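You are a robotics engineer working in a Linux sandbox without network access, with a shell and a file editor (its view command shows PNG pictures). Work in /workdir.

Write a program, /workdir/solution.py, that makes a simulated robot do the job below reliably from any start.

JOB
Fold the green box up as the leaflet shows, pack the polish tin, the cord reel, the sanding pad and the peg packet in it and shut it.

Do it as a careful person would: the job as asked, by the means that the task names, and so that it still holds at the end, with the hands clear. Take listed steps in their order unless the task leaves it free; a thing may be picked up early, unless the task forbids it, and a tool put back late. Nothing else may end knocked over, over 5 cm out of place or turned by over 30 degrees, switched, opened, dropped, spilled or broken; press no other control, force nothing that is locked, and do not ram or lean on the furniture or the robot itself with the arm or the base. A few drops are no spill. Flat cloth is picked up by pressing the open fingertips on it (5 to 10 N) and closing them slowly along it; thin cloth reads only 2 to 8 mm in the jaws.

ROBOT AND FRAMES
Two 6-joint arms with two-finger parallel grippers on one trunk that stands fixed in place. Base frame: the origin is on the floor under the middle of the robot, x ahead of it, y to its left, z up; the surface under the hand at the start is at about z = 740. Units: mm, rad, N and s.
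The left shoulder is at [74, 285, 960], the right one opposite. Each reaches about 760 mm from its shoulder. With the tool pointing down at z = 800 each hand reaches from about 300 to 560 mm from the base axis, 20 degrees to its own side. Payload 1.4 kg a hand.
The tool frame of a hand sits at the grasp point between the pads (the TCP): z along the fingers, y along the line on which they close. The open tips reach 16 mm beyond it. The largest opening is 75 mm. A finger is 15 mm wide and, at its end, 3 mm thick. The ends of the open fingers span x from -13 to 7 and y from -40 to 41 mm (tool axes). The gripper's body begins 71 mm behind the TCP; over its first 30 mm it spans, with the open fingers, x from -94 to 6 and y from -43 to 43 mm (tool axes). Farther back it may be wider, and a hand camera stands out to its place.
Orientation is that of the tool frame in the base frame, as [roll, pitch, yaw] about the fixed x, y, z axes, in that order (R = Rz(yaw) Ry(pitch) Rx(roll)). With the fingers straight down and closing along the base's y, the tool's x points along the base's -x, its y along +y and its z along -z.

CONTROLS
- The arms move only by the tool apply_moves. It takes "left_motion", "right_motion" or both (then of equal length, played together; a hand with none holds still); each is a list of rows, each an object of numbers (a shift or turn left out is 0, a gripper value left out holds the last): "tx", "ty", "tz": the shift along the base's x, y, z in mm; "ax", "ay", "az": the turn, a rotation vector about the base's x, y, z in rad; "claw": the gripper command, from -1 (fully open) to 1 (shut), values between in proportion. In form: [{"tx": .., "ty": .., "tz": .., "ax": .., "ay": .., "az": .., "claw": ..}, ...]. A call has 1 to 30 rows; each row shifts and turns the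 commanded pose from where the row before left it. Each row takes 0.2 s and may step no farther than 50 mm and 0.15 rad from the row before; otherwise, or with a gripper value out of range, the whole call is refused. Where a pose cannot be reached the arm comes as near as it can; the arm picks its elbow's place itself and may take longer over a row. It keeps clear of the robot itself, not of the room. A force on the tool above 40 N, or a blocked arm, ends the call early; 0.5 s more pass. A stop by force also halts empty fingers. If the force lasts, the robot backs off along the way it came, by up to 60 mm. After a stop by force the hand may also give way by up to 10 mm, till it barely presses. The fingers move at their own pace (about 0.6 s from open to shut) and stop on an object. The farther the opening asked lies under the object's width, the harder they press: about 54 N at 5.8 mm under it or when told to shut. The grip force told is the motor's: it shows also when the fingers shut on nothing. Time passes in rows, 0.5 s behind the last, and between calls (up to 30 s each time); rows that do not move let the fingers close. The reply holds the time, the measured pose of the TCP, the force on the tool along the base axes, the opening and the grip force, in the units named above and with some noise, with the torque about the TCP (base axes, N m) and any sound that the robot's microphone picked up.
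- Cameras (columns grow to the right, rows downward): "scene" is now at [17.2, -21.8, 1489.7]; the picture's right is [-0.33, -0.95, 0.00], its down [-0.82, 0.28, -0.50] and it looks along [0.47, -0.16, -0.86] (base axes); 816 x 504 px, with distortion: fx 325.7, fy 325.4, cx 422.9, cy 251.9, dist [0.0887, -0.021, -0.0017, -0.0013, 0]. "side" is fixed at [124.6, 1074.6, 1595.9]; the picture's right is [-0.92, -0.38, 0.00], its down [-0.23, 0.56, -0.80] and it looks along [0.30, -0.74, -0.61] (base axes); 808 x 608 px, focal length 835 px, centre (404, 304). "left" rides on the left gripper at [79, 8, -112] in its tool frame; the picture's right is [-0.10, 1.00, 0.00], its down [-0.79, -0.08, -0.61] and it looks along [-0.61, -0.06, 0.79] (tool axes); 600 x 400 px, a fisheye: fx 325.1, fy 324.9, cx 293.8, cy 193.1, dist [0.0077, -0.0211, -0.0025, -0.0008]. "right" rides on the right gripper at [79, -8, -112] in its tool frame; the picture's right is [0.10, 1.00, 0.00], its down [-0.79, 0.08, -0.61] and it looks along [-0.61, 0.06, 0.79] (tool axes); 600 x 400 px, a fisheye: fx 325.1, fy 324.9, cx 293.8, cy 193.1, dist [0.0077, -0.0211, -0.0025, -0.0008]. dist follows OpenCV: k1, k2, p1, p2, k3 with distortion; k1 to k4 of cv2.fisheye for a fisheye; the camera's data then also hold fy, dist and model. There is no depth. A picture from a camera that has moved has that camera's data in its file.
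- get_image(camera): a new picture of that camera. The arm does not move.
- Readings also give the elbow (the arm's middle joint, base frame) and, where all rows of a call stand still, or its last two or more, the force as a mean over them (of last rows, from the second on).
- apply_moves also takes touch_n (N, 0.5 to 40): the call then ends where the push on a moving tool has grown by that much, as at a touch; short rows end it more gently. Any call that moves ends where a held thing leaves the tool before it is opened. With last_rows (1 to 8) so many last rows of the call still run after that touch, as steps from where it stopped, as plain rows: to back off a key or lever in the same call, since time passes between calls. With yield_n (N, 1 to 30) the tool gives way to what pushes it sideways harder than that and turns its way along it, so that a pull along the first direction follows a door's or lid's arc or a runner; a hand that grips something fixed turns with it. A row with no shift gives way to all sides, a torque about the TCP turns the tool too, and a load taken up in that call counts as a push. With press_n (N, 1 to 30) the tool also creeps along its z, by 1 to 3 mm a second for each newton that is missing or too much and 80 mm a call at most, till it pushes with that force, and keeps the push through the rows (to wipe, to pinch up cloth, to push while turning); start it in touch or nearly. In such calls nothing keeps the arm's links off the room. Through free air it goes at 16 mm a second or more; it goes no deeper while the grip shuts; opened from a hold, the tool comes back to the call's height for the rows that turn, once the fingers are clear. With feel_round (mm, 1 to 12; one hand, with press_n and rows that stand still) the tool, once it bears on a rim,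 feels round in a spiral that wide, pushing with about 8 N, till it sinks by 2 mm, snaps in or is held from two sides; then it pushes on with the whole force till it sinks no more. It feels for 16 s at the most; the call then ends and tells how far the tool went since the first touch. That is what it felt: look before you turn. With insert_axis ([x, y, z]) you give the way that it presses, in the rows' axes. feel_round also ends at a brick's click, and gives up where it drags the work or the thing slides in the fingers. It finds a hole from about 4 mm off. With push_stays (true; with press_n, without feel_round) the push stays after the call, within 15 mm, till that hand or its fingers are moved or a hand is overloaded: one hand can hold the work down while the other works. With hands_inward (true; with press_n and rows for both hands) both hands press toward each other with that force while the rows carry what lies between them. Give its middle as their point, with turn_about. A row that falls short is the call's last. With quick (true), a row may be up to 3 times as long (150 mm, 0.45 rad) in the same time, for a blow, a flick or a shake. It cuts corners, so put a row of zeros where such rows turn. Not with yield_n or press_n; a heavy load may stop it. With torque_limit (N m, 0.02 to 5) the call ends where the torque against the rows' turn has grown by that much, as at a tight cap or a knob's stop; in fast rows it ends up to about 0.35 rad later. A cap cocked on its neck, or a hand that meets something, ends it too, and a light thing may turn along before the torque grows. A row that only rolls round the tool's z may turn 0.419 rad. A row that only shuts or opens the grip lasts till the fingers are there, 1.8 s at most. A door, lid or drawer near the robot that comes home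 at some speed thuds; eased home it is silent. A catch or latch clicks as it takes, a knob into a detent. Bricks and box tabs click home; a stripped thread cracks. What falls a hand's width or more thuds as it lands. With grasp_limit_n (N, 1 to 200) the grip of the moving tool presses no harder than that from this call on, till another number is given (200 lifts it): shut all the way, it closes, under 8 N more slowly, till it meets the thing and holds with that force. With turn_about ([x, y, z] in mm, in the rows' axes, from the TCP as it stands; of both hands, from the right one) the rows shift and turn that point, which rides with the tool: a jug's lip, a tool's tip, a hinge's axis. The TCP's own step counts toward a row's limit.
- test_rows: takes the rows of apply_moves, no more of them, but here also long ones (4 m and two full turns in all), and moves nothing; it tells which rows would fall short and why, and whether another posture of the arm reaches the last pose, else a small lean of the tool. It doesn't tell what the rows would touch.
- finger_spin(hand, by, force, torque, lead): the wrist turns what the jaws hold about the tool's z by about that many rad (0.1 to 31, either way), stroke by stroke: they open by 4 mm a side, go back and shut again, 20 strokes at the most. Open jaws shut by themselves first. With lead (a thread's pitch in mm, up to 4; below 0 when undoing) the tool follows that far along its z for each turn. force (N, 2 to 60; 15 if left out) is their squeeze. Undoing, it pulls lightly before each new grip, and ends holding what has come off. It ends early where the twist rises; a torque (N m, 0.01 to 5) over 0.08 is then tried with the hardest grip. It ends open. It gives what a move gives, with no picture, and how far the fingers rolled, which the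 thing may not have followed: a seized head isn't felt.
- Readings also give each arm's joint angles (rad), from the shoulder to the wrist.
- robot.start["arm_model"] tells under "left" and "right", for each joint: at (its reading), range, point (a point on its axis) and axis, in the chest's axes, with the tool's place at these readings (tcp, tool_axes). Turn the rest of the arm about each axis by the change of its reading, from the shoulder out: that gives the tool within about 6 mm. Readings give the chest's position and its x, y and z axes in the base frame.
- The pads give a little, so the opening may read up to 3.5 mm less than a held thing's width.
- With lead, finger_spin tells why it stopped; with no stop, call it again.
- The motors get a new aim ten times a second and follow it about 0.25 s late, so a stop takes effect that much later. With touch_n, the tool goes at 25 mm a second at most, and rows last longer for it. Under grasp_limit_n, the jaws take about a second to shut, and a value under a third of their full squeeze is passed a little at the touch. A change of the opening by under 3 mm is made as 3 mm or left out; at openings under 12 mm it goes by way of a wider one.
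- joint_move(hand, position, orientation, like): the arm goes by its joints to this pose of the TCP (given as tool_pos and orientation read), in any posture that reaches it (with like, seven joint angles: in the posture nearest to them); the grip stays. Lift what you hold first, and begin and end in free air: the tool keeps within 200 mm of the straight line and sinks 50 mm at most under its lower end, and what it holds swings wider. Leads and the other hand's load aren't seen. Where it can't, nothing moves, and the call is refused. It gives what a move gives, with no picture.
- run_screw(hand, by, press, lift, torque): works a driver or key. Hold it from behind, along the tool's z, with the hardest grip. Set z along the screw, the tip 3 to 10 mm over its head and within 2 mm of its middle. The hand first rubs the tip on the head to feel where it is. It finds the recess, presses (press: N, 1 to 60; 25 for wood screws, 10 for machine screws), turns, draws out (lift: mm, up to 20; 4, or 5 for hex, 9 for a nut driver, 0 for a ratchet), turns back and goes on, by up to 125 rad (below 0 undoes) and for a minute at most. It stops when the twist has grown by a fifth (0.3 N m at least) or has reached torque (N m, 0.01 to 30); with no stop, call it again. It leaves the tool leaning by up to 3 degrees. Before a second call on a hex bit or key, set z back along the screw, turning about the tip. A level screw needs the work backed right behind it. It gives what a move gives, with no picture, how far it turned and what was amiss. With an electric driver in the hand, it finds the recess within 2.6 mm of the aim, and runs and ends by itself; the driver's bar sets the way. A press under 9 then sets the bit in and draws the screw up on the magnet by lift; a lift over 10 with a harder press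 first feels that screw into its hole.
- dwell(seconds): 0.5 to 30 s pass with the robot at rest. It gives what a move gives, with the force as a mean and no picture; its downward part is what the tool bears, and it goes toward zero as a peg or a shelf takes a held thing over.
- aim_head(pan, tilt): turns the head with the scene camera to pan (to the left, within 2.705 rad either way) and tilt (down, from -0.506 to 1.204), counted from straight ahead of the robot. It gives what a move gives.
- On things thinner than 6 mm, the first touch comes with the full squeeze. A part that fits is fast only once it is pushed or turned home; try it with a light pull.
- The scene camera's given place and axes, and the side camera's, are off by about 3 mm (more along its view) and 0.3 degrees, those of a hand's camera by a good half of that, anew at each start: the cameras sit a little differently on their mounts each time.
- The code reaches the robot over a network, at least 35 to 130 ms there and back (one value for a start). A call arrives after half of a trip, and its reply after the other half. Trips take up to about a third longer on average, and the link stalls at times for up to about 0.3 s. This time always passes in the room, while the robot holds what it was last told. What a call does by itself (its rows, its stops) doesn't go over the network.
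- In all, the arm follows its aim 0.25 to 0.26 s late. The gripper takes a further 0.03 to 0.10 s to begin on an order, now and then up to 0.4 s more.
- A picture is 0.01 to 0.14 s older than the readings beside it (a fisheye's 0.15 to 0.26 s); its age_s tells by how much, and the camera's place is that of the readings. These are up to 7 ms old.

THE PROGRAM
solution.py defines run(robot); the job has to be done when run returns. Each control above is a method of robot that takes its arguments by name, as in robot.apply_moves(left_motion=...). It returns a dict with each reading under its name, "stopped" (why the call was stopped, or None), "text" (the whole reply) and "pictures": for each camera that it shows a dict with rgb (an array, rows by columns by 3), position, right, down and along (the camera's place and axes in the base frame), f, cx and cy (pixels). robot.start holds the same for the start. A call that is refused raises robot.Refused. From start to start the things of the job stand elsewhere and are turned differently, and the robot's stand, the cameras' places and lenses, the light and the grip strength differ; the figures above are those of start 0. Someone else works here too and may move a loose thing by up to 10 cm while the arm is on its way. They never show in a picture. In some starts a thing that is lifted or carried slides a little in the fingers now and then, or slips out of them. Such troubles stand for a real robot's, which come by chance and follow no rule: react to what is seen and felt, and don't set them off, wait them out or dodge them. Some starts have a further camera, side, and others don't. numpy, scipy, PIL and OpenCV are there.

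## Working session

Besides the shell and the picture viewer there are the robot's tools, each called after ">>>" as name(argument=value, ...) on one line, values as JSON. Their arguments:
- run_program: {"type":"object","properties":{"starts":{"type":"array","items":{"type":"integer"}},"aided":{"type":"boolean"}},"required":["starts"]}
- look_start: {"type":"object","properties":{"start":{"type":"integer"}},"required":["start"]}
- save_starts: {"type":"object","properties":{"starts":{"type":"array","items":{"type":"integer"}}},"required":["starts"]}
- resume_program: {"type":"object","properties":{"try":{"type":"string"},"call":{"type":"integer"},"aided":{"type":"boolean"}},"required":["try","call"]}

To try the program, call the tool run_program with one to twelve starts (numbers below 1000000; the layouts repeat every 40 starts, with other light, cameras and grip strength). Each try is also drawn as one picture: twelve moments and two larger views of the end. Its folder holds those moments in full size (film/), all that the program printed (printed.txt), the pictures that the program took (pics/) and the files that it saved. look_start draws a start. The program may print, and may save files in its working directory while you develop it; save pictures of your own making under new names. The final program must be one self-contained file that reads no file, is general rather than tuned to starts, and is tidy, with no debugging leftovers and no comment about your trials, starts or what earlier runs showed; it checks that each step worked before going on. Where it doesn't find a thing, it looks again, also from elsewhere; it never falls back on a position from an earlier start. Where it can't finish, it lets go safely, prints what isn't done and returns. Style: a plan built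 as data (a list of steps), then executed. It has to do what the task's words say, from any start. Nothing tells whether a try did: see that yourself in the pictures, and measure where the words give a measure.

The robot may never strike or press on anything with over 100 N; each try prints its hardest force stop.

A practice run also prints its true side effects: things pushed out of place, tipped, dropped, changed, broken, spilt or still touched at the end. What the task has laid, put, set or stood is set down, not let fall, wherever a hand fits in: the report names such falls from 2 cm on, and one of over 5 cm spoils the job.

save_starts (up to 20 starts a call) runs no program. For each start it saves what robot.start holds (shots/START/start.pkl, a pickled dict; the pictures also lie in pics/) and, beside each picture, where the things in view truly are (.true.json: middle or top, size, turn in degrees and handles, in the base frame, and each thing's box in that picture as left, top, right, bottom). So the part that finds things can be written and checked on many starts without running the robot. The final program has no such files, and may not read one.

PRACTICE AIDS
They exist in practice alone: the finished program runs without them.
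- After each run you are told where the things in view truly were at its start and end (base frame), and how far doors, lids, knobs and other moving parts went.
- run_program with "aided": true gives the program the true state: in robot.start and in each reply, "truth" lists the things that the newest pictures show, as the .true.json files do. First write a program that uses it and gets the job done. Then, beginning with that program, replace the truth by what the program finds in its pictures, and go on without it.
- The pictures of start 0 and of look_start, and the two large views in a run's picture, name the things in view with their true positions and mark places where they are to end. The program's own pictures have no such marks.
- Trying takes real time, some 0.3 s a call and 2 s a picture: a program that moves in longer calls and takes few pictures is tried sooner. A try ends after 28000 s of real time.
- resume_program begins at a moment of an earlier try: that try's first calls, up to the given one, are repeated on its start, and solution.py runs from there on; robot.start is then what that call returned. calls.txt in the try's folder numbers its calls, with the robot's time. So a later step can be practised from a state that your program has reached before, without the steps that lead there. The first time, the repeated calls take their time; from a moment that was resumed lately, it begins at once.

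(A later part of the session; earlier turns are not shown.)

```bash
cd /workdir; cat src/p3.py src/p4.py
```

```text
# ---------------------------------------------------------------- the robot

class Key:
    """A place in some frame for a point of the hand, with the hand's turn, its opening and its push."""

    def __init__(self, frame, p, R, opening=None, push=(0, 0, 0), tip=TIP, rows=1, grip=False):
        self.p, self.R, self.push = at(frame, p), frame[:3, :3] @ R, frame[:3, :3] @ push
        self.opening, self.tip, self.rows, self.grip = opening, vec(*tip), rows, grip

    @property
    def pose(self):
        return pose(self.R, self.p - self.R @ self.tip)

    def but(self, shift=0, **changes):
        key = copy.copy(self)
        vars(key).update(changes, p=self.p + shift)
        return key

    def over(self, height, **changes):
        """The same key at a height above the bench, with no push."""
        return self.but(vec(0, 0, TABLE + height - self.p[2]), **{'push': np.zeros(3), 'rows': 1, **changes})


class Dropped(Trouble):
    """What a hand held has left it."""


class Rig:
    """The robot, with what is known of its errors, of the bench and of the things on it."""

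    def __init__(self, robot):
        self.robot, self.reading = robot, dict(robot.start)
        self.arms = {hand: Arm(hand, inv(self.read(hand)) @ camera_pose(robot.start['pictures'][hand])) for hand in HANDS}
        self.command = {hand: self.read(hand) for hand in HANDS}
        self.jaws = {hand: self.opening(hand) for hand in HANDS}
        self.last = {hand: Key(self.read(hand), (0, 0, 0), np.eye(3), tip=(0, 0, 0)) for hand in HANDS}
        self.head_error, self.sightings, self.placements, self.colours = np.zeros(6), [], [], {}
        self.box, self.bench, self.things, self.packed, self.sounds = Box(x=400, y=100), None, {}, set(), []

    def call(self, control, **arguments):
        reply = getattr(self.robot, control)(**arguments)
        self.reading.update(reply)
        self.sounds += re.findall(r'click', reply['text'])
        return reply

    def wait(self, seconds):
        self.call('dwell', seconds=seconds)

    def read(self, hand):
        return pose(Rotation.from_euler('xyz', self.reading[hand + '_orientation']).as_matrix(), self.reading[hand + '_tool_pos'])

    def opening(self, hand):
        return self.reading[hand + '_opening']

    def miss(self, hand, key):
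        """How far the hand's point is short of the key."""
        return key.p - at(self.arms[hand].tool(backward(hand, self.read(hand))), key.tip)

    # ------------------------------------------------------------ moving

    def aim(self, hand, key):
        """The joint angles to ask for: the soft joints give the push when they are held back from them."""
        q = self.arms[hand].joints(key.pose)
        T, points, axes = forward(hand, q)
        return np.clip(q + np.cross(axes, at(T, key.tip) - points) @ key.push / 1000 / STIFFNESS, LOW, HIGH)

    def path(self, hand, start, key, count):
        """Poses from start to the key: the tool goes straight and turns as the joints would take it."""
        q0, q1, poses = backward(hand, start), self.aim(hand, key), [start]
        goal = forward(hand, q1)[0]
        for t in np.linspace(0, 1, count + 1)[1:]:
            T = pose(forward(hand, q0 + t * (q1 - q0))[0][:3, :3], start[:3, 3] + t * (goal - start)[:3, 3])
            poses.append(forward(hand, np.clip(backward(hand, T), LOW, HIGH))[0])
        return poses[-1], np.array([apart(b, a) / (1, 1, 1, 200, 200, 200) for a, b in zip(poses, poses[1:])])

    def rows(self, keys, step):
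        """The rows that take each hand to its key, all in the same time."""
        count = max(key.rows for key in keys.values())
        while True:
            paths = {hand: self.path(hand, self.command[hand], key, count) for hand, key in keys.items()}
            size = max(max(norm(s[:3]) / step, norm(s[3:]) / 0.12) for _, steps in paths.values() for s in steps)
            if size <= 1:
                break
            count = int(np.ceil(count * size))
        rows = {}
        for hand, key in keys.items():
            self.command[hand], steps = paths[hand]
            rows[hand] = [dict(zip(('tx', 'ty', 'tz', 'ax', 'ay', 'az'), s.tolist())) for s in steps]
            if key.grip or key.opening is not None:
                openings = np.zeros(count) if key.grip else np.linspace(self.jaws[hand], key.opening, count + 1)[1:]
                for row, opening in zip(rows[hand], openings):
                    row['claw'] = float(np.clip(1 - opening / 37.5, -1, 1))
                self.jaws[hand] = openings[-1]
            self.last[hand] = key
        return rows

    def go(self, hand, *keys, **options):
        self.together([{hand: key} for key in keys], **options)

    def together(self, stages, step=20, retries=2, **options):
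        """Take the hands through the stages, each a key for every hand that moves; after a stop, go on from there."""
        hands = list(stages[0])
        for hand in hands:
            if self.last[hand].grip:
                self.jaws[hand] = self.opening(hand)
        parts = [self.rows(stage, step) for stage in stages]
        stage_of = [i for i, part in enumerate(parts) for _ in part[hands[0]]]
        rows = {hand + '_motion': [row for part in parts for row in part[hand]] for hand in hands}
        for first in range(0, len(stage_of), 30):
            reply = self.call('apply_moves', **{name: r[first:first + 30] for name, r in rows.items()}, **options)
            if reply['stopped']:
                return self.go_on(stages, stage_of, first, reply['stopped'], step, retries, options)
            if 'out of reach' in reply['text']:
                self.sync(*hands)
                raise Trouble('a place is out of reach')

    def go_on(self, stages, stage_of, first, why, step, retries, options):
        self.sync(*HANDS)
        for hand in HANDS:
            if hand in stages[0]:
                self.jaws[hand] = self.opening(hand)
            elif self.last[hand].push.any():
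                self.go(hand, self.last[hand], retries=0)
        if not retries:
            raise (Dropped if 'left the tool' in why else Trouble)(why)
        row = re.search(r'row (\d+)', why)
        stage = stage_of[min(first + (int(row.group(1)) - 1 if row else 0), len(stage_of) - 1)]
        self.together(stages[stage:], step, retries - 1, **options)

    def sync(self, *hands):
        """In free air: count further moves from where the hands have got to, which takes out their sag."""
        for hand in hands:
            self.command[hand] = self.read(hand)

    def hover(self, hand, key, height, **changes):
        self.go(hand, key.over(height, **changes), step=40)
        self.sync(hand)

    def lift(self, hand, height=110):
        """Ease the push off and go straight up."""
        key = self.last[hand].but(push=np.zeros(3), opening=None, grip=False, rows=3)
        if key.p[2] < TABLE + height:
            self.go(hand, key.but(vec(0, 0, 4)), key.over(height), step=25)

    def park(self, *hands):
        for hand in hands:
            self.lift(hand)
            key = Key(BENCH, (280, 1.4 * SHOULDER[hand][1], 170), lean(0, 10), 75)
            if norm(key.p - self.last[hand].p) > 1:
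                self.go(hand, key, step=45)

    def servo(self, hand, keys, bias=0, passes=2, mask=1, limit=25, gain=0.9, **options):
        """Go through the keys, shifted by a bias that grows by what the hand falls short of the last."""
        for _ in range(passes):
            self.go(hand, *[key.but(bias) for key in keys], **options)
            keys, miss = keys[-1:], self.miss(hand, keys[-1])
            miss = mask @ miss if np.ndim(mask) else miss
            bias = np.clip(bias + gain * miss, -limit, limit)
            if norm(miss) < 2:
                break
        return bias

    def fits(self, hand, key, margin=6):
        """Whether the arm reaches the key and keeps off the big things on the bench there."""
        q = self.arms[hand].joints(key.pose)
        if room(q) < margin:
            return False
        balls = self.arms[hand].balls(q, 75)
        return (self.bench.clearance(balls) > balls[:, 3] - 0.35 * (balls[:, 2] - TABLE)).all()

    def allowed(self, hand, *keys):
        """Whether the robot itself finds nothing in the way of these keys."""
        start, rows = self.command[hand], []
        for key in keys:
            start, steps = self.path(hand, start, key, 2)
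            rows += [dict(zip(('tx', 'ty', 'tz', 'ax', 'ay', 'az'), s.tolist())) for s in steps]
        return 'short by' not in self.call('test_rows', **{hand + '_motion': rows})['text']

    # ------------------------------------------------------------ looking

    def camera(self, name, given):
        """Where a camera truly is, from the place that the robot gives for it."""
        if name == 'scene':
            return nudged(given, self.head_error)
        return self.arms[name].camera(backward(name, given @ inv(self.arms[name].mount)))

    def look(self, name):
        picture = self.call('get_image', camera=name)['pictures'][name]
        balls = [arm.balls(backward(hand, self.read(hand)), self.opening(hand))[:-3 if hand == name else None]
                 for hand, arm in self.arms.items()]
        return View(picture, self.camera(name, camera_pose(picture)), np.concatenate(balls))

    def sight(self, name, rough=False):
        """Note where a camera is in relation to the box, for the calibration."""
        view = self.look(name)
        T, information, share = fit_camera(view, self.box, rough)
        if share < 0.6:
            return False
        weights = inv(np.linalg.cholesky(0.5 * inv(information) + 0.09 * np.eye(6)))
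        self.sightings.append((name, camera_pose(view.picture), len(self.placements) - 1, T, weights))
        self.colours.setdefault(name, []).extend(bench_colours(view, self.box)[::10])
        return True

    def adjust(self):
        """Fit the arms' and the head's errors, and the box's places, to all the sightings."""
        def residuals(x):
            self.arms[LEFT].error, self.arms[RIGHT].error, self.head_error = x[:15], x[15:30], x[30:36]
            moves = [box.frame @ flat(*d) @ inv(box.frame) for box, d in zip(self.placements, x[36:].reshape(-1, 3))]
            return np.concatenate([weights @ apart(self.camera(name, given), moves[i] @ T)
                                   for name, given, i, T, weights in self.sightings])
        x = np.r_[self.arms[LEFT].error, self.arms[RIGHT].error, self.head_error, np.zeros(3 * len(self.placements))]
        spread = np.r_[Arm.SPREAD, Arm.SPREAD, [4] * 3, [1.3] * 3, [30] * 3 * len(self.placements)]
        for scale in (20, 2):
            x, _ = settle(residuals, x, spread, scale)
        residuals(x)
        box = self.placements[-1]
        (px, py, _), yaw = at(box.frame, (*x[-3:-1], 0)), box['yaw'] + x[-1]
        return box.but({'x': px, 'y': py, 'yaw': yaw})

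    def colour(self, name):
        return np.median(self.colours[name], 0)

    def track(self, *hands, scans=()):
        """Bring the box up to date: its place and its folds; scans name folds to be sought anew, and between which angles."""
        views = [self.look(name) for name in ('scene', *hands)]
        box, share = self.follow(views, self.box)
        if share < 0.5:
            yaws = self.box['yaw'] + np.arange(-60, 61, 6)
            box, share = max((box, share), self.follow(views, search_box(views[0], self.box, yaws)[1]), key=lambda fit: fit[1])
        for name, low, high in scans:
            box = box.but({name: scan_fold(views, box, name, np.arange(low, high + 1, 2.5))})
        if scans:
            box, share = self.follow(views, box)
        if share < 0.35:
            raise Trouble('the box is not seen')
        self.box = box
        return views

    @staticmethod
    def follow(views, box):
        spread = {'x': 10, 'y': 10, 'yaw': 4, **{name: 3 for name in NAMES if box[name]}}
        box, _, share = fit_box(views, box, spread)
        return box, share

    def expect(self, folds):
        self.box = self.box.but(folds)

    def spot(self, name, camera, view, x, y):
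        """Look for a thing on the bench within x and y; gives its place, or None."""
        top = Map(view, x, y, THINGS[name][2], 2)
        signs = (2 * likeness(name, top, self.colour(camera), self.box) - 1) * top.shown
        free = (top.points[..., 0] > self.bench.edge(top.points[..., 1]) - 20) & (self.bench.clearance(top.points) > -10)
        score, *place = search_thing(name, top, np.where(free, signs, np.minimum(signs, 0)))
        return vec(*place) if score > 0.5 else None


# ---------------------------------------------------------------- getting ready

def survey(rig):
    """Find the blank, the bench's edge and what else stands there."""
    rig.park(*HANDS)
    for pan, tilt in ((0, 1.0), (0.4, 0.9), (-0.4, 0.9)):
        rig.call('aim_head', pan=pan, tilt=tilt)
        view = rig.look('scene')
        fits = [rig.follow([view], search_box(view, rig.box, np.arange(start, start + 180, 6))[1]) for start in (-90, 90)]
        box, share = max(fits, key=lambda fit: fit[1])
        if share > 0.6:
            rig.box, rig.colours['scene'] = box.but({'yaw': wrap(box['yaw'])}), list(bench_colours(view, box))
            rig.bench = Bench(view, rig.colour('scene'), box)
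            return
    raise Trouble('the blank is not found')


def viewpoints(rig, hand, count):
    """Postures, as unlike each other as can be, in which a hand's camera has a good view of the blank."""
    arm, chance, found = rig.arms[hand], np.random.default_rng(len(rig.sightings)), []
    for u, v, far, toward, tilt, spin in chance.uniform((-60, -120, 170, -180, 0, -110), (60, 260, 300, 180, 40, 110), (2500, 6)):
        R = lean(toward, tilt, spin)
        along = R @ arm.mount[:3, 2]
        key = Key(np.eye(4), at(rig.box.frame, (u, v, 0)) - far * along + R @ (TIP - arm.mount[:3, 3]), R, 75)
        wrist = at(key.pose, (-44, 0, -166))
        if along[2] < -0.6 and 70 < key.p[2] - TABLE < 150 and min(key.p[0], wrist[0]) > 250 and \
                wrist[1] * np.sign(SHOULDER[hand][1]) > -130 and rig.fits(hand, key, 12):
            found.append((arm.joints(key.pose), key))
    chosen = found[:1]
    while len(chosen) < min(count, len(found)):
        chosen.append(max(found, key=lambda view: min(norm(view[0] - q) for q, _ in chosen)))
    return [key for _, key in sorted(chosen, key=lambda view: view[0][5])]


def calibrate(rig, count):
    """Learn the errors of the arms and the head by looking at the flat blank, whose shape is known."""
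    rig.park(*HANDS)
    rig.track()
    known = len(rig.sightings)
    rig.placements.append(rig.box)
    rig.sight('scene')
    for hand in HANDS:
        for key in viewpoints(rig, hand, count):
            if rig.allowed(hand, key):
                rig.go(hand, key, key.but(rows=2), step=40)
                seen = sum(sighting[0] == hand for sighting in rig.sightings)
                if rig.sight(hand, rough=seen < 4) and seen < 4:
                    rig.adjust()
        rig.park(hand)
    before, box = rig.box, rig.adjust()
    rig.track()
    if norm(apart(rig.box.frame, box.frame)) > 6:
        del rig.sightings[known:]
        raise Trouble('the blank has moved')
    if min(sum(sighting[0] == hand for sighting in rig.sightings) for hand in HANDS) < count * 0.6:
        raise Trouble('too few views of the blank')


# ---------------------------------------------------------------- moving the box

WORK_Y = 10
PRESS_POINTS = ((0, -165), (0, -50), (0, 50), (0, 170), (0, 265))


def work_x(rig, overhang=0):
    """Where the box is best worked on; further in if the fingers need the bench so far before its middle."""
    edge = rig.bench.edge(WORK_Y)
    return max(np.clip(edge + 160, 350, 392), edge + 97, edge + overhang)


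def route(rig, x):
    """Places by which the box can be slid to its work place, clear of what stands there and safely on the bench."""
    box, middle = rig.box, vec(0, 60, 0)
    X, Y = np.meshgrid(np.arange(200, 661, 15.), np.arange(-100, 501, 15.), indexing='ij')
    grid = np.stack([X, Y, 0 * X], -1)
    rim = box.but({'x': 0, 'y': 0, 'yaw': 0}).place(RIM_PANEL, RIM_POINT)[::8] - middle
    ends = at(box.frame, middle), at(flat(x, WORK_Y), middle)
    options = []
    for turn in (-wrap(box['yaw']), -wrap(box['yaw']) + 360 * np.sign(wrap(box['yaw']))):
        count = int(max(abs(turn) / 10, norm((ends[1] - ends[0])[:2]) / 25)) + 1
        cost, totals = norm((grid - ends[0])[..., :2], axis=-1) ** 2, []
        for t in np.linspace(0, 1, count + 1)[1:]:
            points = grid[:, :, None] + rim @ rz(box['yaw'] + t * turn).T
            faults = (25 - rig.bench.clearance(points).min(-1), rig.bench.edge(Y) + 85 - X, 130 - points[..., 0].min(-1))
            totals.append(cost)
            cost = minimum_filter(cost, 5) + sum(np.maximum(fault, 0) ** 2 for fault in faults) + 30 + \
                norm((grid - ends[0] - t * (ends[1] - ends[0]))[..., :2], axis=-1) ** 2 / 100
        spots = [ends[1]]
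        for total in totals[:0:-1]:
            near = np.abs(grid - spots[-1])[..., :2].max(-1) < 38
            spots.append(grid[near][total[near].argmin()])
        yaws = box['yaw'] + turn * np.linspace(0, 1, count + 1)[1:]
        frames = [BENCH @ flat(*spot[:2], yaw) @ flat(*-middle[:2]) for spot, yaw in zip(spots[::-1], yaws)]
        options.append((cost[norm((grid - ends[1])[..., :2], axis=-1) < 12].min(), [box.frame] + frames))
    return min(options, key=lambda option: option[0])[1]


def presses(rig, hand, frames):
    """Ways for a hand to press on the box: for each, its keys along the route as far as it can follow."""
    ways = []
    for (u, v), spin, tilt in product(PRESS_POINTS, range(0, 360, 30), (0, 25)):
        if rig.box['inner wall'] and v < -100:
            continue
        keys = []
        for frame in frames:
            key = Key(frame, (u, v, 2 * HALF), lean(spin, tilt, spin), 40, tip=(-3 + tilt / 3, 0, 16))
            if key.p[0] < max(rig.bench.edge(key.p[1]) + 40, 260 + 2 * tilt) or not rig.fits(hand, key, 10):
                break
            keys.append(key)
        if len(keys) > 1:
            ways.append(keys)
    return ways


def gap(rig, left, right):
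    a, b = (rig.arms[hand].balls(rig.arms[hand].joints(key.pose), 40) for hand, key in zip(HANDS, (left, right)))
    return (norm(a[:, None, :3] - b[:, :3], axis=-1) - a[:, None, 3] - b[:, 3]).min()


def choose_stroke(rig, frames):
    """Two hands steer the box best; one will do where the other does not reach."""
    ways = {hand: presses(rig, hand, frames) for hand in HANDS}

    def ease(hand, keys):
        return min(room(rig.arms[hand].joints(key.pose)) for key in (keys[0], keys[-1])) / 100 - (1 + keys[0].R[2, 2]) * 2

    for hand in HANDS:
        ways[hand] = [(len(keys) + ease(hand, keys), keys) for keys in ways[hand]]
    choices = [(0.5 * score, {hand: keys}) for hand in HANDS for score, keys in ways[hand]]
    for (a, left), (b, right) in product(*ways.values()):
        if norm(left[0].p - right[0].p) > 200:
            choices.append((min(a, b) + 0.1 * max(a, b), {LEFT: left, RIGHT: right}))
    for _, choice in sorted(choices, key=lambda choice: -choice[0]):
        stages = [dict(zip(choice, keys)) for keys in zip(*choice.values())]
        if len(choice) == 1 or all(gap(rig, *stage.values()) > 15 for stage in (stages[0], stages[len(stages) // 2], stages[-1])):
            return stages
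    raise Trouble('the box is out of reach')


def slide(rig, stages, force):
    """Press the fingertips on something and draw it along the keys, till they have truly got to the last."""
    down = vec(0, 0, -force)

    def pushing(stage, toward):
        ways = {hand: toward[hand].p - key.p for hand, key in stage.items()}
        return {hand: key.but(push=down + 0.5 * force * ways[hand] / (norm(ways[hand]) + 3), rows=2)
                for hand, key in stage.items()}

    for hand, key in stages[0].items():
        rig.hover(hand, key, key.p[2] - TABLE + 75)
    rig.together([{hand: key.but(vec(0, 0, 6)) for hand, key in stages[0].items()}, pushing(stages[0], stages[0])])
    pulled = [pushing(*pair) for pair in zip(stages, stages[1:])]
    last = {hand: key.but(push=pulled[-1][hand].push) for hand, key in stages[-1].items()}
    rig.together(pulled + [last], step=12)
    for _ in range(5):
        misses = {hand: rig.miss(hand, key) * (1, 1, 0) for hand, key in stages[-1].items()}
        if max(map(norm, misses.values())) < 4:
            break
        last = {hand: key.but(misses[hand] * min(1, 15 / norm(misses[hand])), rows=3) for hand, key in last.items()}
        rig.together([last])
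    rig.together([{hand: key.but(push=down, rows=3) for hand, key in stages[-1].items()}])
    for hand in stages[0]:
        rig.lift(hand)


def place_box(rig, overhang=0):
    """Slide the box to where both hands can work on it."""
    x = work_x(rig, overhang)
    for _ in range(10):
        if -8 < rig.box['x'] - x < 14 and abs(rig.box['y'] - WORK_Y) < 20 and abs(wrap(rig.box['yaw'])) < 5:
            return
        frames = route(rig, x + 2)
        stages = choose_stroke(rig, frames)
        rig.park(*[hand for hand in HANDS if hand not in stages[0]])
        slide(rig, stages, 12)
        end = frames[len(stages) - 1]
        rig.box = rig.box.but({'x': end[0, 3], 'y': end[1, 3], 'yaw': np.degrees(np.arctan2(end[1, 0], end[0, 0]))})
        rig.park(*HANDS)
        rig.track()
    raise Trouble('the box will not slide to its place')


# ---------------------------------------------------------------- moving the things

GRASP = (0, 0, 13)


def find_things(rig):
    """Bring the places of the things that are not packed up to date; missing ones are looked for by the hand's camera too."""
    rig.park(*HANDS)
    view = rig.look('scene')
    places = {name: rig.spot(name, 'scene', view, (140, 840), (-600, 500)) for name in THINGS if name not in rig.packed}
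    for x, y in product((300, 480), (-420, -220, -20)):
        missing = [name for name, place in places.items() if place is None]
        key = Key(BENCH, (x, y, 140), lean(0, 10 if x < 400 else 25), 75)
        if missing and rig.fits(RIGHT, key):
            rig.go(RIGHT, key, key.but(rows=2), step=40)
            view = rig.look(RIGHT)
            places.update({name: rig.spot(name, RIGHT, view, (x - 120, x + 360), (y - 220, y + 220)) for name in missing})
    rig.things = {name: place for name, place in places.items() if place is not None}


def outline_gap(points, name, place):
    """How near some points come to a thing."""
    hull = footprint(name, *place)[:, :2].astype(np.float32)
    return -max(cv2.pointPolygonTest(hull, (float(x), float(y)), True) for x, y, *_ in points)


def fingers_free(rig, name, key):
    """Whether the open fingers come down clear of the other things and of the box."""
    points = at(key.pose, [(x, side * (key.opening / 2 + y), 8) for x in (-22, -5, 10) for side in (-1, 1) for y in (0, 8)])
    above = points + (0, 0, 300)
    return np.isinf(rig.box.hit(above.mean(0), points)).all() and \
        all(outline_gap(points, other, place) > 5 for other, place in rig.things.items() if other != name)


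def find_grasp(rig, name, goals, tilts):
    """Keys to take a thing where it stands and to set it down at the first goal (a frame) that can be served."""
    x, y, yaw = rig.things[name]
    spins = sorted(range(-120, 121, 20) if is_round(name) else wrap(yaw, 180) + vec(-180, 0, 180), key=abs)
    for tilt, opening, spin in product(tilts, (75, THINGS[name][1] + 16), spins):
        take = Key(BENCH, (x, y, 8), lean(spin, tilt, spin), opening, tip=GRASP)
        if rig.fits(RIGHT, take) and rig.fits(RIGHT, take.over(85)) and fingers_free(rig, name, take):
            leaves = (Key(goal, (0, 0, 8), lean(0, tilt), tip=GRASP) for goal in goals)
            leave = next((key for key in leaves if rig.fits(RIGHT, key) and rig.fits(RIGHT, key.over(85))), None)
            if leave and rig.allowed(RIGHT, take.over(85), take, leave.over(85), leave):
                return take, leave
    return None


def carry(rig, name, grasp, height):
    """Take a thing, after a last look at it, and set it down."""
    (take, leave), (x, y, yaw), width = grasp, rig.things[name], THINGS[name][1]
    rig.hover(RIGHT, take, 75)
    place = rig.spot(name, RIGHT, rig.look(RIGHT), (x - 110, x + 110), (y - 110, y + 110))
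    if place is None:
        raise Trouble(f'the {name} is not where it was')
    shift, turn = vec(*place[:2] - (x, y), 0), 0 if is_round(name) else wrap(place[2] - yaw, 180)
    if norm(shift) > 15 or abs(turn) > 18:
        raise Trouble(f'the {name} has moved')
    take = take.but(shift, R=rz(turn / 2) @ take.R)
    rig.go(RIGHT, take.over(40), take.but(rows=3))
    rig.servo(RIGHT, [take])
    rig.go(RIGHT, rig.last[RIGHT].but(grip=True, rows=6), grasp_limit_n=15)
    if not width - 8 < rig.opening(RIGHT) < width + 4:
        raise Trouble(f'the {name} is not in the fingers')
    leave = leave.but(grip=True)
    rig.go(RIGHT, take.over(height, grip=True), leave.over(height), retries=0)
    rig.sync(RIGHT)
    rig.go(RIGHT, leave.but(vec(0, 0, 10)), leave.but(push=vec(0, 0, -1.5), rows=3), retries=0)
    rig.go(RIGHT, leave.but(grip=False, opening=rig.opening(RIGHT) + 11, rows=4), leave.over(110, grip=False))


def draw_nearer(rig, name):
    """Slide a thing that is too far to grasp toward the arm, by a fingertip on its top."""
    x, y, _ = rig.things[name]
    start = vec(x, y, THINGS[name][2])
    toward = np.degrees(np.arctan2(y - SHOULDER[RIGHT][1], x - SHOULDER[RIGHT][0]))
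    for tilt, length, turn in product((35, 45, 55), (130, 90, 50), (0, 25, -25, 50, -50, 75, -75)):
        points = start - np.linspace(0, length, 5)[:, None] * (cos(toward + turn), sin(toward + turn), 0)
        keys = [Key(BENCH, point, lean(toward, tilt, toward - 90 * np.sign(toward)), 0) for point in points]
        free = all(outline_gap(points[1:], other, place) > 50 for other, place in rig.things.items() if other != name)
        if free and box_gap(points[1:], [rig.box.frame]) > 45 and all(rig.fits(RIGHT, key) for key in keys + [keys[0].over(95)]):
            return slide(rig, [{RIGHT: key} for key in keys], 7)
    raise Trouble(f'the {name} is out of reach')


def box_gap(points, frames):
    """How near some points come to the flat blank at any of these places."""
    rim = np.concatenate([at(frame, RIM_POINT[::4]) for frame in frames])
    return norm(np.asarray(points)[:, None, :2] - rim[:, :2], axis=-1).min()


def in_the_way(rig, points, frames):
    """Whether some points lie where the box is to pass, or where the hands work round it."""
    x, y = np.asarray(points).T[:2]
    return box_gap(points, frames) < 30 or \
        ((x > work_x(rig) - 175) & (x < work_x(rig, 156) + 185) & (y > WORK_Y - 310)).any()


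def set_aside(rig, name, frames):
    """Move a thing to a free spot out of the way, where it can be taken well."""
    x, y, _ = rig.things[name]
    spots = [(sx, sy) for sx in range(340, 620, 15) for sy in range(-470, -300, 15)
             if sx > rig.bench.edge(sy) + 55 and rig.bench.clearance((sx, sy)) > 75
             and all(outline_gap([(sx, sy)], other, place) > 58 for other, place in rig.things.items() if other != name)
             and not in_the_way(rig, footprint(name, sx, sy, 0), frames)]
    spots.sort(key=lambda spot: np.hypot(spot[0] - x, 0.5 * (spot[1] - y)) + abs(spot[0] - 440))
    grasp = find_grasp(rig, name, [BENCH @ flat(*spot) for spot in spots], (10, 22, 0, -15, 33))
    if grasp:
        carry(rig, name, grasp, 45)
    else:
        draw_nearer(rig, name)


def clear_way(rig):
    """Set the things aside that lie where the box is to be worked on."""
    frames = route(rig, work_x(rig, 156))
    for _ in range(10):
        find_things(rig)
        names = [name for name, place in rig.things.items() if in_the_way(rig, footprint(name, *place), frames)]
        if not names:
            return
        set_aside(rig, min(names, key=lambda name: norm(rig.things[name][:2] - SHOULDER[RIGHT][:2])), frames)
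    raise Trouble('the things are still in the way')
```

```bash
cd /workdir; cat src/p5.py src/p9.py
```

```text
# ---------------------------------------------------------------- ways of folding

INWARD = {LEFT: -90, RIGHT: 90}
HEEL = (5, 0, 16)


class Crease:
    """Keys in the plane square to a crease: x runs from the crease over the panel that stays, and z up."""

    def __init__(self, box, u, v, yaw, spin, pitch=0):
        self.frame, self.spin, self.pitch = box.frame @ flat(u, v, yaw), wrap(spin - yaw), pitch
        self.plane = self.frame[:3, :3] @ np.diag([1., 0, 1]) @ self.frame[:3, :3].T

    def key(self, point, tilt, opening, finger=1, push=(0, 0), pitch=0, **more):
        """A key for the fingertip that is the farther along x (finger 1) or the other (-1); tilt points the hand along x."""
        R = lean(0, tilt, self.spin) @ ry(-self.pitch - pitch)
        more.setdefault('tip', (-3, finger * np.sign(R[0, 1]) * opening / 2, 16))
        return Key(self.frame, (point[0], 0, point[1]), R, opening, (push[0], 0, push[1]), **more)

    def peg(self, outer, inner, **more):
        """A key that puts the two fingertips at two points."""
        dx, dz = np.subtract(inner, outer)
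        return self.key(outer, np.degrees(np.arctan2(dz, dx)), np.hypot(dx, dz), -1, **more)

    def suit(self, rig, hand, inset):
        """Lean the hand along the crease as little as lets it raise a flap there."""
        for self.pitch in (0, 8, 16, 24):
            keys = [self.key((x, z), -roll, opening, push=(0, -press), pitch=pitch) for x, z, roll, opening, press, pitch in
                    ((inset, 75, 0, 75, 0, 0), (inset, 3, 28, 75, 20, 0), (inset, 3, 0, 60, 20, -12), (0, 4, 35, 3, 8, 0))]
            if all(room(rig.aim(hand, key)) > 4 for key in keys):
                return

    def centre_on(self, rig, hand):
        """Shift the plane's origin to the card that the hand has pinched."""
        key = rig.last[hand]
        x, y, _ = at(inv(self.frame), key.p - rig.miss(hand, key))
        self.frame = self.frame @ flat(x, y)


def facing(hand, tilt):
    """The turn of a hand that reaches in from its own side."""
    return lean(INWARD[hand], tilt, INWARD[hand])


def stand_by(rig, *hands):
    """Take hands to the ends of the box, from where their cameras see it."""
    for hand in hands:
        rig.lift(hand)
        spin = 0.85 * INWARD[hand]
        key = Key(BENCH, (rig.box['x'] - 40, rig.box['y'] + (390 if hand == LEFT else -250), 130), lean(spin, 10, spin), 75)
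        if norm(key.p - rig.last[hand].p) > 15:
            rig.go(hand, key, key.but(rows=2), step=40)


def inspect(rig, *scans):
    stand_by(rig, *HANDS)
    rig.track(*HANDS, scans=scans)


def hold_down(rig, hand, v):
    """Pin the box to the bench with the fingertips."""
    key = Key(rig.box.frame, (0, v, 3), facing(hand, 35), 20, tip=HEEL)
    rig.hover(hand, key, 85)
    rig.go(hand, key.over(10), key.but(rows=2), key.but(push=vec(0, 0, -15), rows=3))


def hold_side(rig, hand, su, angle, v):
    """Pinch a standing side near its crease, hold it at an angle and press it on the bench."""
    def key(angle, opening, push=0, **more):
        point = (su * (86.5 + 8 * cos(angle)), v, HALF + 8 * sin(angle))
        return Key(rig.box.frame, point, ry(su * (90 - angle)) @ facing(hand, 30), opening, (0, 0, -push), HEEL, **more)

    rig.hover(hand, key(90, 44), 100)
    rig.go(hand, key(90, 44), key(90, 16, rows=3), key(90, 3, rows=5, grip=True), grasp_limit_n=200)
    if not 1 < rig.opening(hand) < 5:
        raise Trouble('the side is not in the fingers')
    rig.go(hand, key(90, 3, 15, rows=3, grip=True), key(angle, 3, 15, rows=4, grip=True))
    return [key(90, 3, 15, rows=2, grip=True), key(90, 3, rows=3, grip=True), key(90, 40, rows=4), key(90, 40).over(100)]


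def pinch_up(rig, hand, crease, length, inset):
    """Raise a flat flap: one fingertip pins the card inside the crease, the other works the flap up from its edge."""
    def key(roll, opening, press=20, x=inset, **more):
        return crease.key((x, 3), -roll, opening, push=(0, -press), **more)

    wide = min(75, length + inset + 8)
    crease.suit(rig, hand, inset)
    rig.hover(hand, key(-2.5, wide), 75)
    rig.go(hand, key(-2.5, wide).over(8), key(-2.5, wide, 0, rows=2), key(-2.5, wide, rows=3))
    rig.go(hand, key(-2.5, length + inset, rows=3, grip=True), grasp_limit_n=16)
    span = rig.opening(hand)
    rig.go(hand, *[key(roll, span - 0.15 * roll, rows=2, grip=True) for roll in (8, 18, 28)])
    rig.go(hand, key(28, wide, 10, rows=3), key(-2.5, wide, 10), key(-2.5, wide))
    rig.go(hand, key(-2.5, rig.opening(hand) - 12, rows=3, grip=True), grasp_limit_n=18)
    for i in range(22):
        span = rig.opening(hand)
        if span < 5:
            break
        rig.go(hand, key(-2.5, max(3, span - 8), x=inset * min(1, span / 50), pitch=12 * (-1) ** i, rows=4, grip=True))
    if not 1.2 < rig.opening(hand) < 15:
        raise Trouble('the flap has not come up')
    crease.centre_on(rig, hand)


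def break_crease(rig, hand, crease, roll):
    """Bend a pinched flap beyond upright, so that it keeps standing."""
    rig.go(hand, crease.key((0, 3), 0, 2.8, push=(0, -8), rows=3, grip=True), grasp_limit_n=200)
    rig.go(hand, crease.key((0, 4), -roll, 2.8, push=(0, -8), rows=6, grip=True))
    rig.wait(3)
    rig.go(hand, crease.key((0, 4), 0, 2.8, push=(0, -5), rows=4, grip=True))


def raise_flap(rig, hand, name, crease, length, inset):
    """Make a flap that lies flat stand up on its own."""
    pinch_up(rig, hand, crease, length, inset)
    break_crease(rig, hand, crease, 30)
    rig.go(hand, crease.key((0, 3), 0, 40, push=(0, -3), rows=4), crease.key((0, 75), 0, 40))
    rig.expect({name: 65})


def sweep(rig, hand, crease, tilt, radius, rest, angles, presses=()):
    """Push a standing flap far over with the shut fingers, since it springs back by over a third."""
    def key(angle, force=0, off=4.5, **more):
        normal = vec(sin(angle), cos(angle))
        point = vec(-radius * cos(angle), HALF + radius * sin(angle)) - off * normal
        return crease.key((point[0], max(point[1], 7)), 0, 0, push=force * normal, pitch=tilt, **more)

    def spring(angle):
        return max(0, 220 * np.radians(angle - max(60, 0.58 * angle)) / radius)

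    reached, bias = min(40, rest - 24), 0
    rig.hover(hand, key(reached, off=10), 95)
    rig.go(hand, key(reached, off=10))
    for angle in angles:
        keys = [key(a, spring(a)) for a in np.linspace(reached, angle, 5)[1:]]
        bias, reached = rig.servo(hand, keys, bias, passes=1, mask=crease.plane, gain=1, step=8), angle
    for angle, force in presses:
        pressing = key(angle, force, rows=4).but(bias * (1, 1, 0))
        rig.go(hand, pressing, pressing, step=8)
    rig.wait(3)
    rig.go(hand, *[key(a, 0.4 * spring(a)) for a in np.linspace(reached + 5 * len(presses) - 5, 58, 6)], key(58).over(95), step=12)


def swing_ear(rig, hand, name, su, sv, top):
    """Push an ear of a held side in, far enough that it springs back to square."""
    def key(angle, off=7, force=0):
        T = rig.box.but({SIDE[su]: 86, name: angle}).panels()[name]
        point = at(inv(rig.box.frame) @ T, (su * 103.5, sv * 123.3, -off))
        return Key(rig.box.frame, point, facing(hand, 35), 0).but(push=T[:3, 2] * (force, force, 0))

    reached, bias = max(-80, min(rig.box[name] - 36, 60)), 0
    rig.hover(hand, key(reached), 100)
    rig.go(hand, key(reached))
    for angle in (a for a in (40, 100, top - 20, top) if a > reached):
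        keys = [key(a, force=1.5) for a in np.linspace(reached, angle, 6)[1:]]
        bias, reached = rig.servo(hand, keys, bias, passes=1 + (angle == top), step=10), angle
    rig.wait(4)
    rig.go(hand, key(120), key(95, 9), key(75, 12), key(75, 12).over(100), step=15)


# ---------------------------------------------------------------- the leaflet's steps

def side_crease(rig, su, v, hand):
    return Crease(rig.box, su * 86.5, v, 90 + 90 * su, INWARD[hand])


def raise_side(rig, su):
    name = SIDE[su]
    inspect(rig, (name, 0, 100))
    if rig.box[name] < 35:
        place_box(rig, 156 if su == NEAR else 0)
        raise_flap(rig, LEFT, name, side_crease(rig, su, 40, LEFT), 48, 20)
        inspect(rig, (name, 0, 100))
    if rig.box[name] < 35:
        raise Trouble(f'the {name} is not up')


def set_side(rig, su):
    name, ears = SIDE[su], (FRONT_EAR[su], BACK_EAR[su])
    for harder in (0, 3):
        hold_down(rig, LEFT, 45)
        rig.track(RIGHT)
        sweep(rig, RIGHT, side_crease(rig, su, -25, RIGHT), 30, 36, rig.box[name], (100, 118, 132), ((142, 10), (150, 16), (155 + harder, 22)))
        rig.expect({name: 94, **dict.fromkeys(ears, -42)})
        inspect(rig, (name, 60, 105), *[(ear, -60, 10) for ear in ears])
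        if rig.box[name] > 86:
            return
    raise Trouble(f'the {name} does not stay upright')


def fold_ear(rig, su, sv):
    name, top, least = (BACK_EAR[su], 165, 88) if sv > 0 else (FRONT_EAR[su], 154, 76)
    hand, holder = (LEFT, RIGHT) if sv > 0 else (RIGHT, LEFT)
    for further in (0, 6):
        release = hold_side(rig, holder, su, 85, -30 * sv)
        rig.track(hand)
        swing_ear(rig, hand, name, su, sv, top + further)
        stand_by(rig, hand)
        rig.go(holder, *release)
        rig.expect({SIDE[su]: 90, name: least + 8})
        inspect(rig, (name, -60, 115))
        if rig.box[name] > least:
            return
    raise Trouble(f'the {name} does not stay in')


def raise_front(rig):
    """Crease the inner wall, and draw the front wall up by it."""
    def key(angle, roll, force=0):
        x, z = 48.1 * vec(-cos(angle), sin(angle)) + 6.8 * vec(-cos(angle + 10), sin(angle + 10))
        return front.key((x + HALF, z + 3.4), -roll, 2.8, push=(force * sin(angle), force * cos(angle)), rows=3, grip=True)

    if rig.box['front wall'] < 18:
        inner = Crease(rig.box, 0, -141.4, 90, 0)
        pinch_up(rig, RIGHT, inner, 47, 21)
        break_crease(rig, RIGHT, inner, 35)
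        rig.expect({'inner wall': 84, 'wall top': 6})
        rig.track(LEFT)
        release = hold_side(rig, LEFT, NEAR, 90, 35)
        rig.track()
        front = Crease(rig.box, 0, -86.5, 90, 0)
        rig.go(RIGHT, key(20, 0, 3), key(40, 5, 3), key(60, 12, 3), key(75, 18, 3))
        rig.wait(2)
        rig.go(RIGHT, key(60, 12), key(40, 8), front.key((-26, 39), -8, 30, rows=3), front.key((-16, 105), -8, 30))
        stand_by(rig, RIGHT)
        rig.go(LEFT, *release)
        rig.expect({'front wall': 36, 'inner wall': 56})
        inspect(rig, ('front wall', 0, 70), ('inner wall', 0, 90))
    if rig.box['front wall'] < 18 or rig.box['inner wall'] < 30:
        raise Trouble('the front wall is not up')


def roll_front(rig):
    """Stand the front wall against the ears and roll the inner wall over them, with the fingers as a peg."""
    release = hold_side(rig, LEFT, NEAR, 90, 35)
    rig.track(RIGHT)
    front = Crease(rig.box, -45, -86.5, 90, 0)
    across = np.eye(3) - np.outer(front.frame[:3, 0], front.frame[:3, 0])
    rig.hover(RIGHT, front.key((-95, 20), 55, 46, -1), 100)
    rig.go(RIGHT, front.key((-85, 20), 55, 46, -1), front.key((-45, 24), 55, 46, -1))
    bias = rig.servo(RIGHT, [front.key((-1, 30), 55, 46, -1, (5, 0))], mask=across, step=8)
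    for height, inner, push, pitch in ((30, (30, 56), (5, -3), 5), (28, (32, 42), (4, -4), 12),
                                       (24, (28, 30), (3, -4), 20), (22, (19, 22), (2, -4), 28)):
        bias = rig.servo(RIGHT, [front.peg((-1, height), inner, push=push, pitch=pitch)], bias, mask=across, limit=10, step=8)
    rig.go(RIGHT, front.key((-1, 20), 0, 9, -1, (0, -8), 28, rows=5, grip=True), grasp_limit_n=20)
    rig.go(LEFT, *release)
    rig.expect({'front wall': 91, 'wall top': 57, 'inner wall': 122, FRONT_EAR[NEAR]: 90, FRONT_EAR[FAR]: 90})
    if not 6 < rig.opening(RIGHT) < 24:
        raise Trouble('the inner wall has not rolled over')


def lock_front(rig):
    """With a fingertip on the floor as a stop for the inner wall, press on the wall's top till the tabs click."""
    def stop(v, z, push=(0, 0, 0), **more):
        return Key(rig.box.frame, (-25, v, z), lean(-90, 42), 0, push, **more)

    def press(z, force=0, rows=4):
        return front.key((9, z), 10, 0, push=(0.1 * force, -force), rows=rows)

    roll_front(rig)
    rig.track()
    front, heard = Crease(rig.box, -45, -86.5, 90, 0), len(rig.sounds)
    rig.go(LEFT, Key(rig.box.frame, (-40, 110, 130), facing(LEFT, 30)), stop(40, 90), stop(-55, 20), step=30)
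    rig.sync(LEFT)
    rig.go(LEFT, stop(-65, 10), stop(-76, 10, (0, -3, 0), rows=4), stop(-76, 5, (0, -4, -4), rows=3), stop(-76, 5, (0, -4, -12), rows=3))
    rig.go(RIGHT, *[front.key(point, 0, 20, -1, pitch=28, rows=rows) for point, rows in (((-3, 20), 4), ((-7, 20), 2), ((-7, 70), 1))])
    rig.go(RIGHT, press(70, rows=5))
    rig.sync(RIGHT)
    rig.servo(RIGHT, [press(60, rows=3)])
    for z, force in ((54, 5), (53, 12), (52, 20), (51, 28), (50, 34)):
        if force < 30 or len(rig.sounds) < heard + 2:
            rig.go(RIGHT, press(z, force))
    rig.go(RIGHT, press(54, rows=5), front.key((-20, 110), 10, 0))
    rig.go(LEFT, stop(-74, 6, rows=3), stop(-40, 40), stop(0, 100))
    rig.expect({'front wall': 90, 'wall top': 90, 'inner wall': 90})
    inspect(rig, ('front wall', 30, 95))
    if len(rig.sounds) < heard + 2 or rig.box['front wall'] < 80:
        raise Trouble('the tabs have not clicked')


def wing_crease(rig, su, v):
    return Crease(rig.box, su * 82, v, 90 + 90 * su, INWARD[LEFT])


def raise_lid_flap(rig, name):
    if rig.box[name] < 35:
        place_box(rig, 146 if name == WING[NEAR] else 0)
        crease = Crease(rig.box, 0, 297.5, -90, 0) if name == 'tuck' else wing_crease(rig, NEAR if name == WING[NEAR] else FAR, 230)
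        raise_flap(rig, LEFT, name, crease, 40, 24)
        inspect(rig, (name, 0, 100))
    if rig.box[name] < 35:
        raise Trouble(f'the {name} is not up')


def set_wing(rig, su):
    name = WING[su]
    for top in (164, 171):
        hold_down(rig, RIGHT, 152)
        rig.track(LEFT)
        sweep(rig, LEFT, wing_crease(rig, su, 250), 25, 30, rig.box[name], (top - 60, top - 40, top - 20, top, top, top))
        rig.expect({name: 95})
        inspect(rig, (name, 60, 115))
        if rig.box[name] > 87:
            return
    raise Trouble(f'the {name} does not stay upright')


# ---------------------------------------------------------------- packing and shutting

PLACES = {'polish tin': (38, -30), 'sanding pad': (32, 36), 'peg packet': (-32, -36), 'cord reel': (-40, 30)}


def pack(rig, name):
    for _ in range(4):
        find_things(rig)
        rig.track()
        if name not in rig.things:
            raise Trouble(f'the {name} is not found')
        grasp = find_grasp(rig, name, [rig.box.frame @ pose(np.eye(3), (*PLACES[name], 2 * HALF))], (20, 26, 15))
        if grasp:
            carry(rig, name, grasp, 74)
            rig.packed.add(name)
            return
        set_aside(rig, name, [rig.box.frame])
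    raise Trouble(f'the {name} cannot be taken')


def on_lid(wall, lid, length, off=0):
    """A point of the lid in the back crease's plane, for the slopes of the back wall and the lid."""
    return vec(-48 * cos(wall) - length * cos(lid) - off * sin(lid), HALF + 48 * sin(wall) + length * sin(lid) - off * cos(lid))


def raise_lid(rig):
    """Draw the lid and the back wall up by the tuck, so that a hand can get behind them."""
    def key(angle, tilt, opening=3, depth=8, dx=0, **more):
        point = on_lid(angle, angle, 163) + depth * vec(sin(tilt), cos(tilt)) + (dx, 0)
        return back.key(point, -tilt, opening, tip=(3, 0, 16), **more)

    back = Crease(rig.box, 15, 86.5, -90, 0, 38)
    rig.hover(LEFT, key(0, 0, 44, dx=-8), 90)
    rig.go(LEFT, key(0, 0, 44, dx=-6), key(0, 0, 14, dx=-2, rows=3), key(0, 0, rows=5, grip=True), grasp_limit_n=200)
    if not 1 < rig.opening(LEFT) < 5:
        raise Trouble('the tuck is not in the fingers')
    rig.go(LEFT, *[key(angle, max(0, 0.88 * angle - 30), grip=True) for angle in (10, 20, 30, 40, 50, 60, 70, 78)], step=15)
    rig.wait(2)
    rig.go(LEFT, key(65, 30, grip=True), key(55, 22, grip=True), key(45, 15, grip=True), key(45, 15, 40, rows=4), key(45, 15, 40, 60), step=15)
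    rig.expect({'back wall': 24})


def push_lid_over(rig):
    """From behind, push the back wall upright and the lid over the box, and hold them so."""
    def key(wall, lid, length, tilt, opening, force, **more):
        return back.key(on_lid(wall, lid, length, 3), tilt, opening, push=(force * sin(lid), force * cos(lid)), **more)

    back = Crease(rig.box, 0, 86.5, -90, 0)
    rig.go(LEFT, *[back.key(point, tilt, 0, pitch=25) for point, tilt in (((-230, 250), 20), ((-270, 120), 58), ((-250, 55), 58))], step=30)
    rig.sync(LEFT)
    rig.go(LEFT, back.key((-170, 55), 58, 0))
    slopes = ((38, 40), (45, 50), (61, 65), (68, 75), (78, 85), (85, 95))
    rig.go(LEFT, *[key(wall, lid, 145, 58, 0, 0.5) for wall, lid in slopes], step=15)
    rig.go(LEFT, key(88, 95, 90, 55, 0, 1), key(90, 95, 55, 55, 0, 1.5), key(90, 95, 55, 55, 60, 1.5, rows=5), step=15)
    pegs = [back.peg((-4, 32), on_lid(90, lid, 55, 1.5), push=(2.5 * sin(lid), 2.5 * cos(lid)), rows=3) for lid in (140, 150, 158)]
    rig.go(LEFT, *[key(90, lid, 55, 55, 60, 2.5, rows=3) for lid in (110, 125)], *pegs, step=8)
    rig.expect({'back wall': 91, 'lid': 65})


def shut_lid(rig):
    def key(x, z, push=(0, 0), opening=30, rows=3):
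        return back.key((x, z), -58, opening, push=push, rows=rows)

    back = Crease(rig.box, 0, 86.5, -90, 0)
    rig.hover(RIGHT, back.key((200, 25), -50, 0), 80)
    rig.go(RIGHT, back.key((190, 25), -50, 0), back.key((176, 25), -50, 0, rows=3))
    raise_lid(rig)
    push_lid_over(rig)
    rig.go(RIGHT, back.key((190, 25), -50, 0), key(225, 70, rows=1), key(215, 135, rows=1))
    rig.track(RIGHT, scans=[('lid', 40, 95), ('tuck', 40, 100)])
    back = Crease(rig.box, 0, 86.5, -90, 0)
    rig.go(RIGHT, key(187, 123))
    rig.sync(RIGHT)
    rig.go(RIGHT, key(170, 102), key(164, 94, (-2, -1)), key(157, 84, (-5, -1)), key(159, 68, (-5, -1)), key(160.5, 56, (-5, -1)), step=8)
    rig.go(RIGHT, key(160, 56, (-3, -3), 23, 4), key(161, 56, (-2, -4), 16, 4), step=8)
    rig.go(RIGHT, key(175, 64, opening=16), key(190, 100, opening=16), back.key((150, 100), -20, 0))
    rig.go(RIGHT, back.key((148, 65), -20, 0), back.key((148, 54), -20, 0, push=(0, -2), rows=3), step=8)
    rig.wait(3)
    rig.go(RIGHT, back.key((160, 120), -20, 0))
    hold = rig.last[LEFT].but(push=np.zeros(3), rows=1)
    rig.go(LEFT, *[hold.but(back.frame[:3, :3] @ step) for step in ((-20, 0, 20), (-50, 0, 70))])
    rig.expect({'back wall': 88, 'lid': 92, 'tuck': 88})
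    inspect(rig, ('lid', 40, 100))
    if rig.box['back wall'] + rig.box['lid'] < 174:
        raise Trouble('the lid is not shut')


# ---------------------------------------------------------------- the plan

PLAN = [
    ('find the blank', survey),
    ('calibrate roughly', calibrate, 5),
    ('clear the way', clear_way),
    ('slide the blank to its place', place_box, 156),
    ('calibrate', calibrate, 10),
    ('raise the near side', raise_side, NEAR),
    ('raise the far side', raise_side, FAR),
    ('set the far side upright', set_side, FAR),
    ('set the near side upright', set_side, NEAR),
    ('fold the far back ear in', fold_ear, FAR, 1),
    ('fold the near back ear in', fold_ear, NEAR, 1),
    ('fold the far front ear in', fold_ear, FAR, -1),
    ('fold the near front ear in', fold_ear, NEAR, -1),
    ('raise the front wall', raise_front),
    ('roll the inner wall over and lock it', lock_front),
    ('raise the near wing', raise_lid_flap, WING[NEAR]),
    ('raise the far wing', raise_lid_flap, WING[FAR]),
    ('raise the tuck', raise_lid_flap, 'tuck'),
    ('set the far wing upright', set_wing, FAR),
    ('set the near wing upright', set_wing, NEAR),
    *[(f'pack the {name}', pack, name) for name in PLACES],
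    ('shut the lid', shut_lid),
    ('take the hands away', lambda rig: rig.park(*HANDS)),
]
TRIES = 4


def let_go(rig):
    """Open whatever the hands hold, gently, and take them away."""
    for hand in HANDS:
        key = rig.last[hand]
        rig.last[hand] = key = key.but(-rig.miss(hand, key), push=np.zeros(3), rows=4)
        if key.grip:
            rig.go(hand, key.but(grip=False, opening=min(rig.opening(hand) + 14, 75)))
        rig.lift(hand)
    rig.park(*HANDS)


def attempt(rig, step, *arguments):
    """Carry out a step; after a trouble, free the hands, look and try again. Gives the trouble that stays, if any."""
    trouble = None
    for _ in range(TRIES):
        try:
            if trouble:
                let_go(rig)
                if rig.bench:
                    rig.track()
            return step(rig, *arguments)
        except (Trouble, rig.robot.Refused) as error:
            trouble = error
    return trouble


def run(robot):
    rig = Rig(robot)
    for number, (title, *step) in enumerate(PLAN):
        trouble = attempt(rig, *step)
        if trouble:
            attempt(rig, let_go)
            print(f'Stopped: {trouble}. Not done:', '; '.join(title for title, *_ in PLAN[number:]))
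            return
    print('The box is folded, packed and shut.')
```

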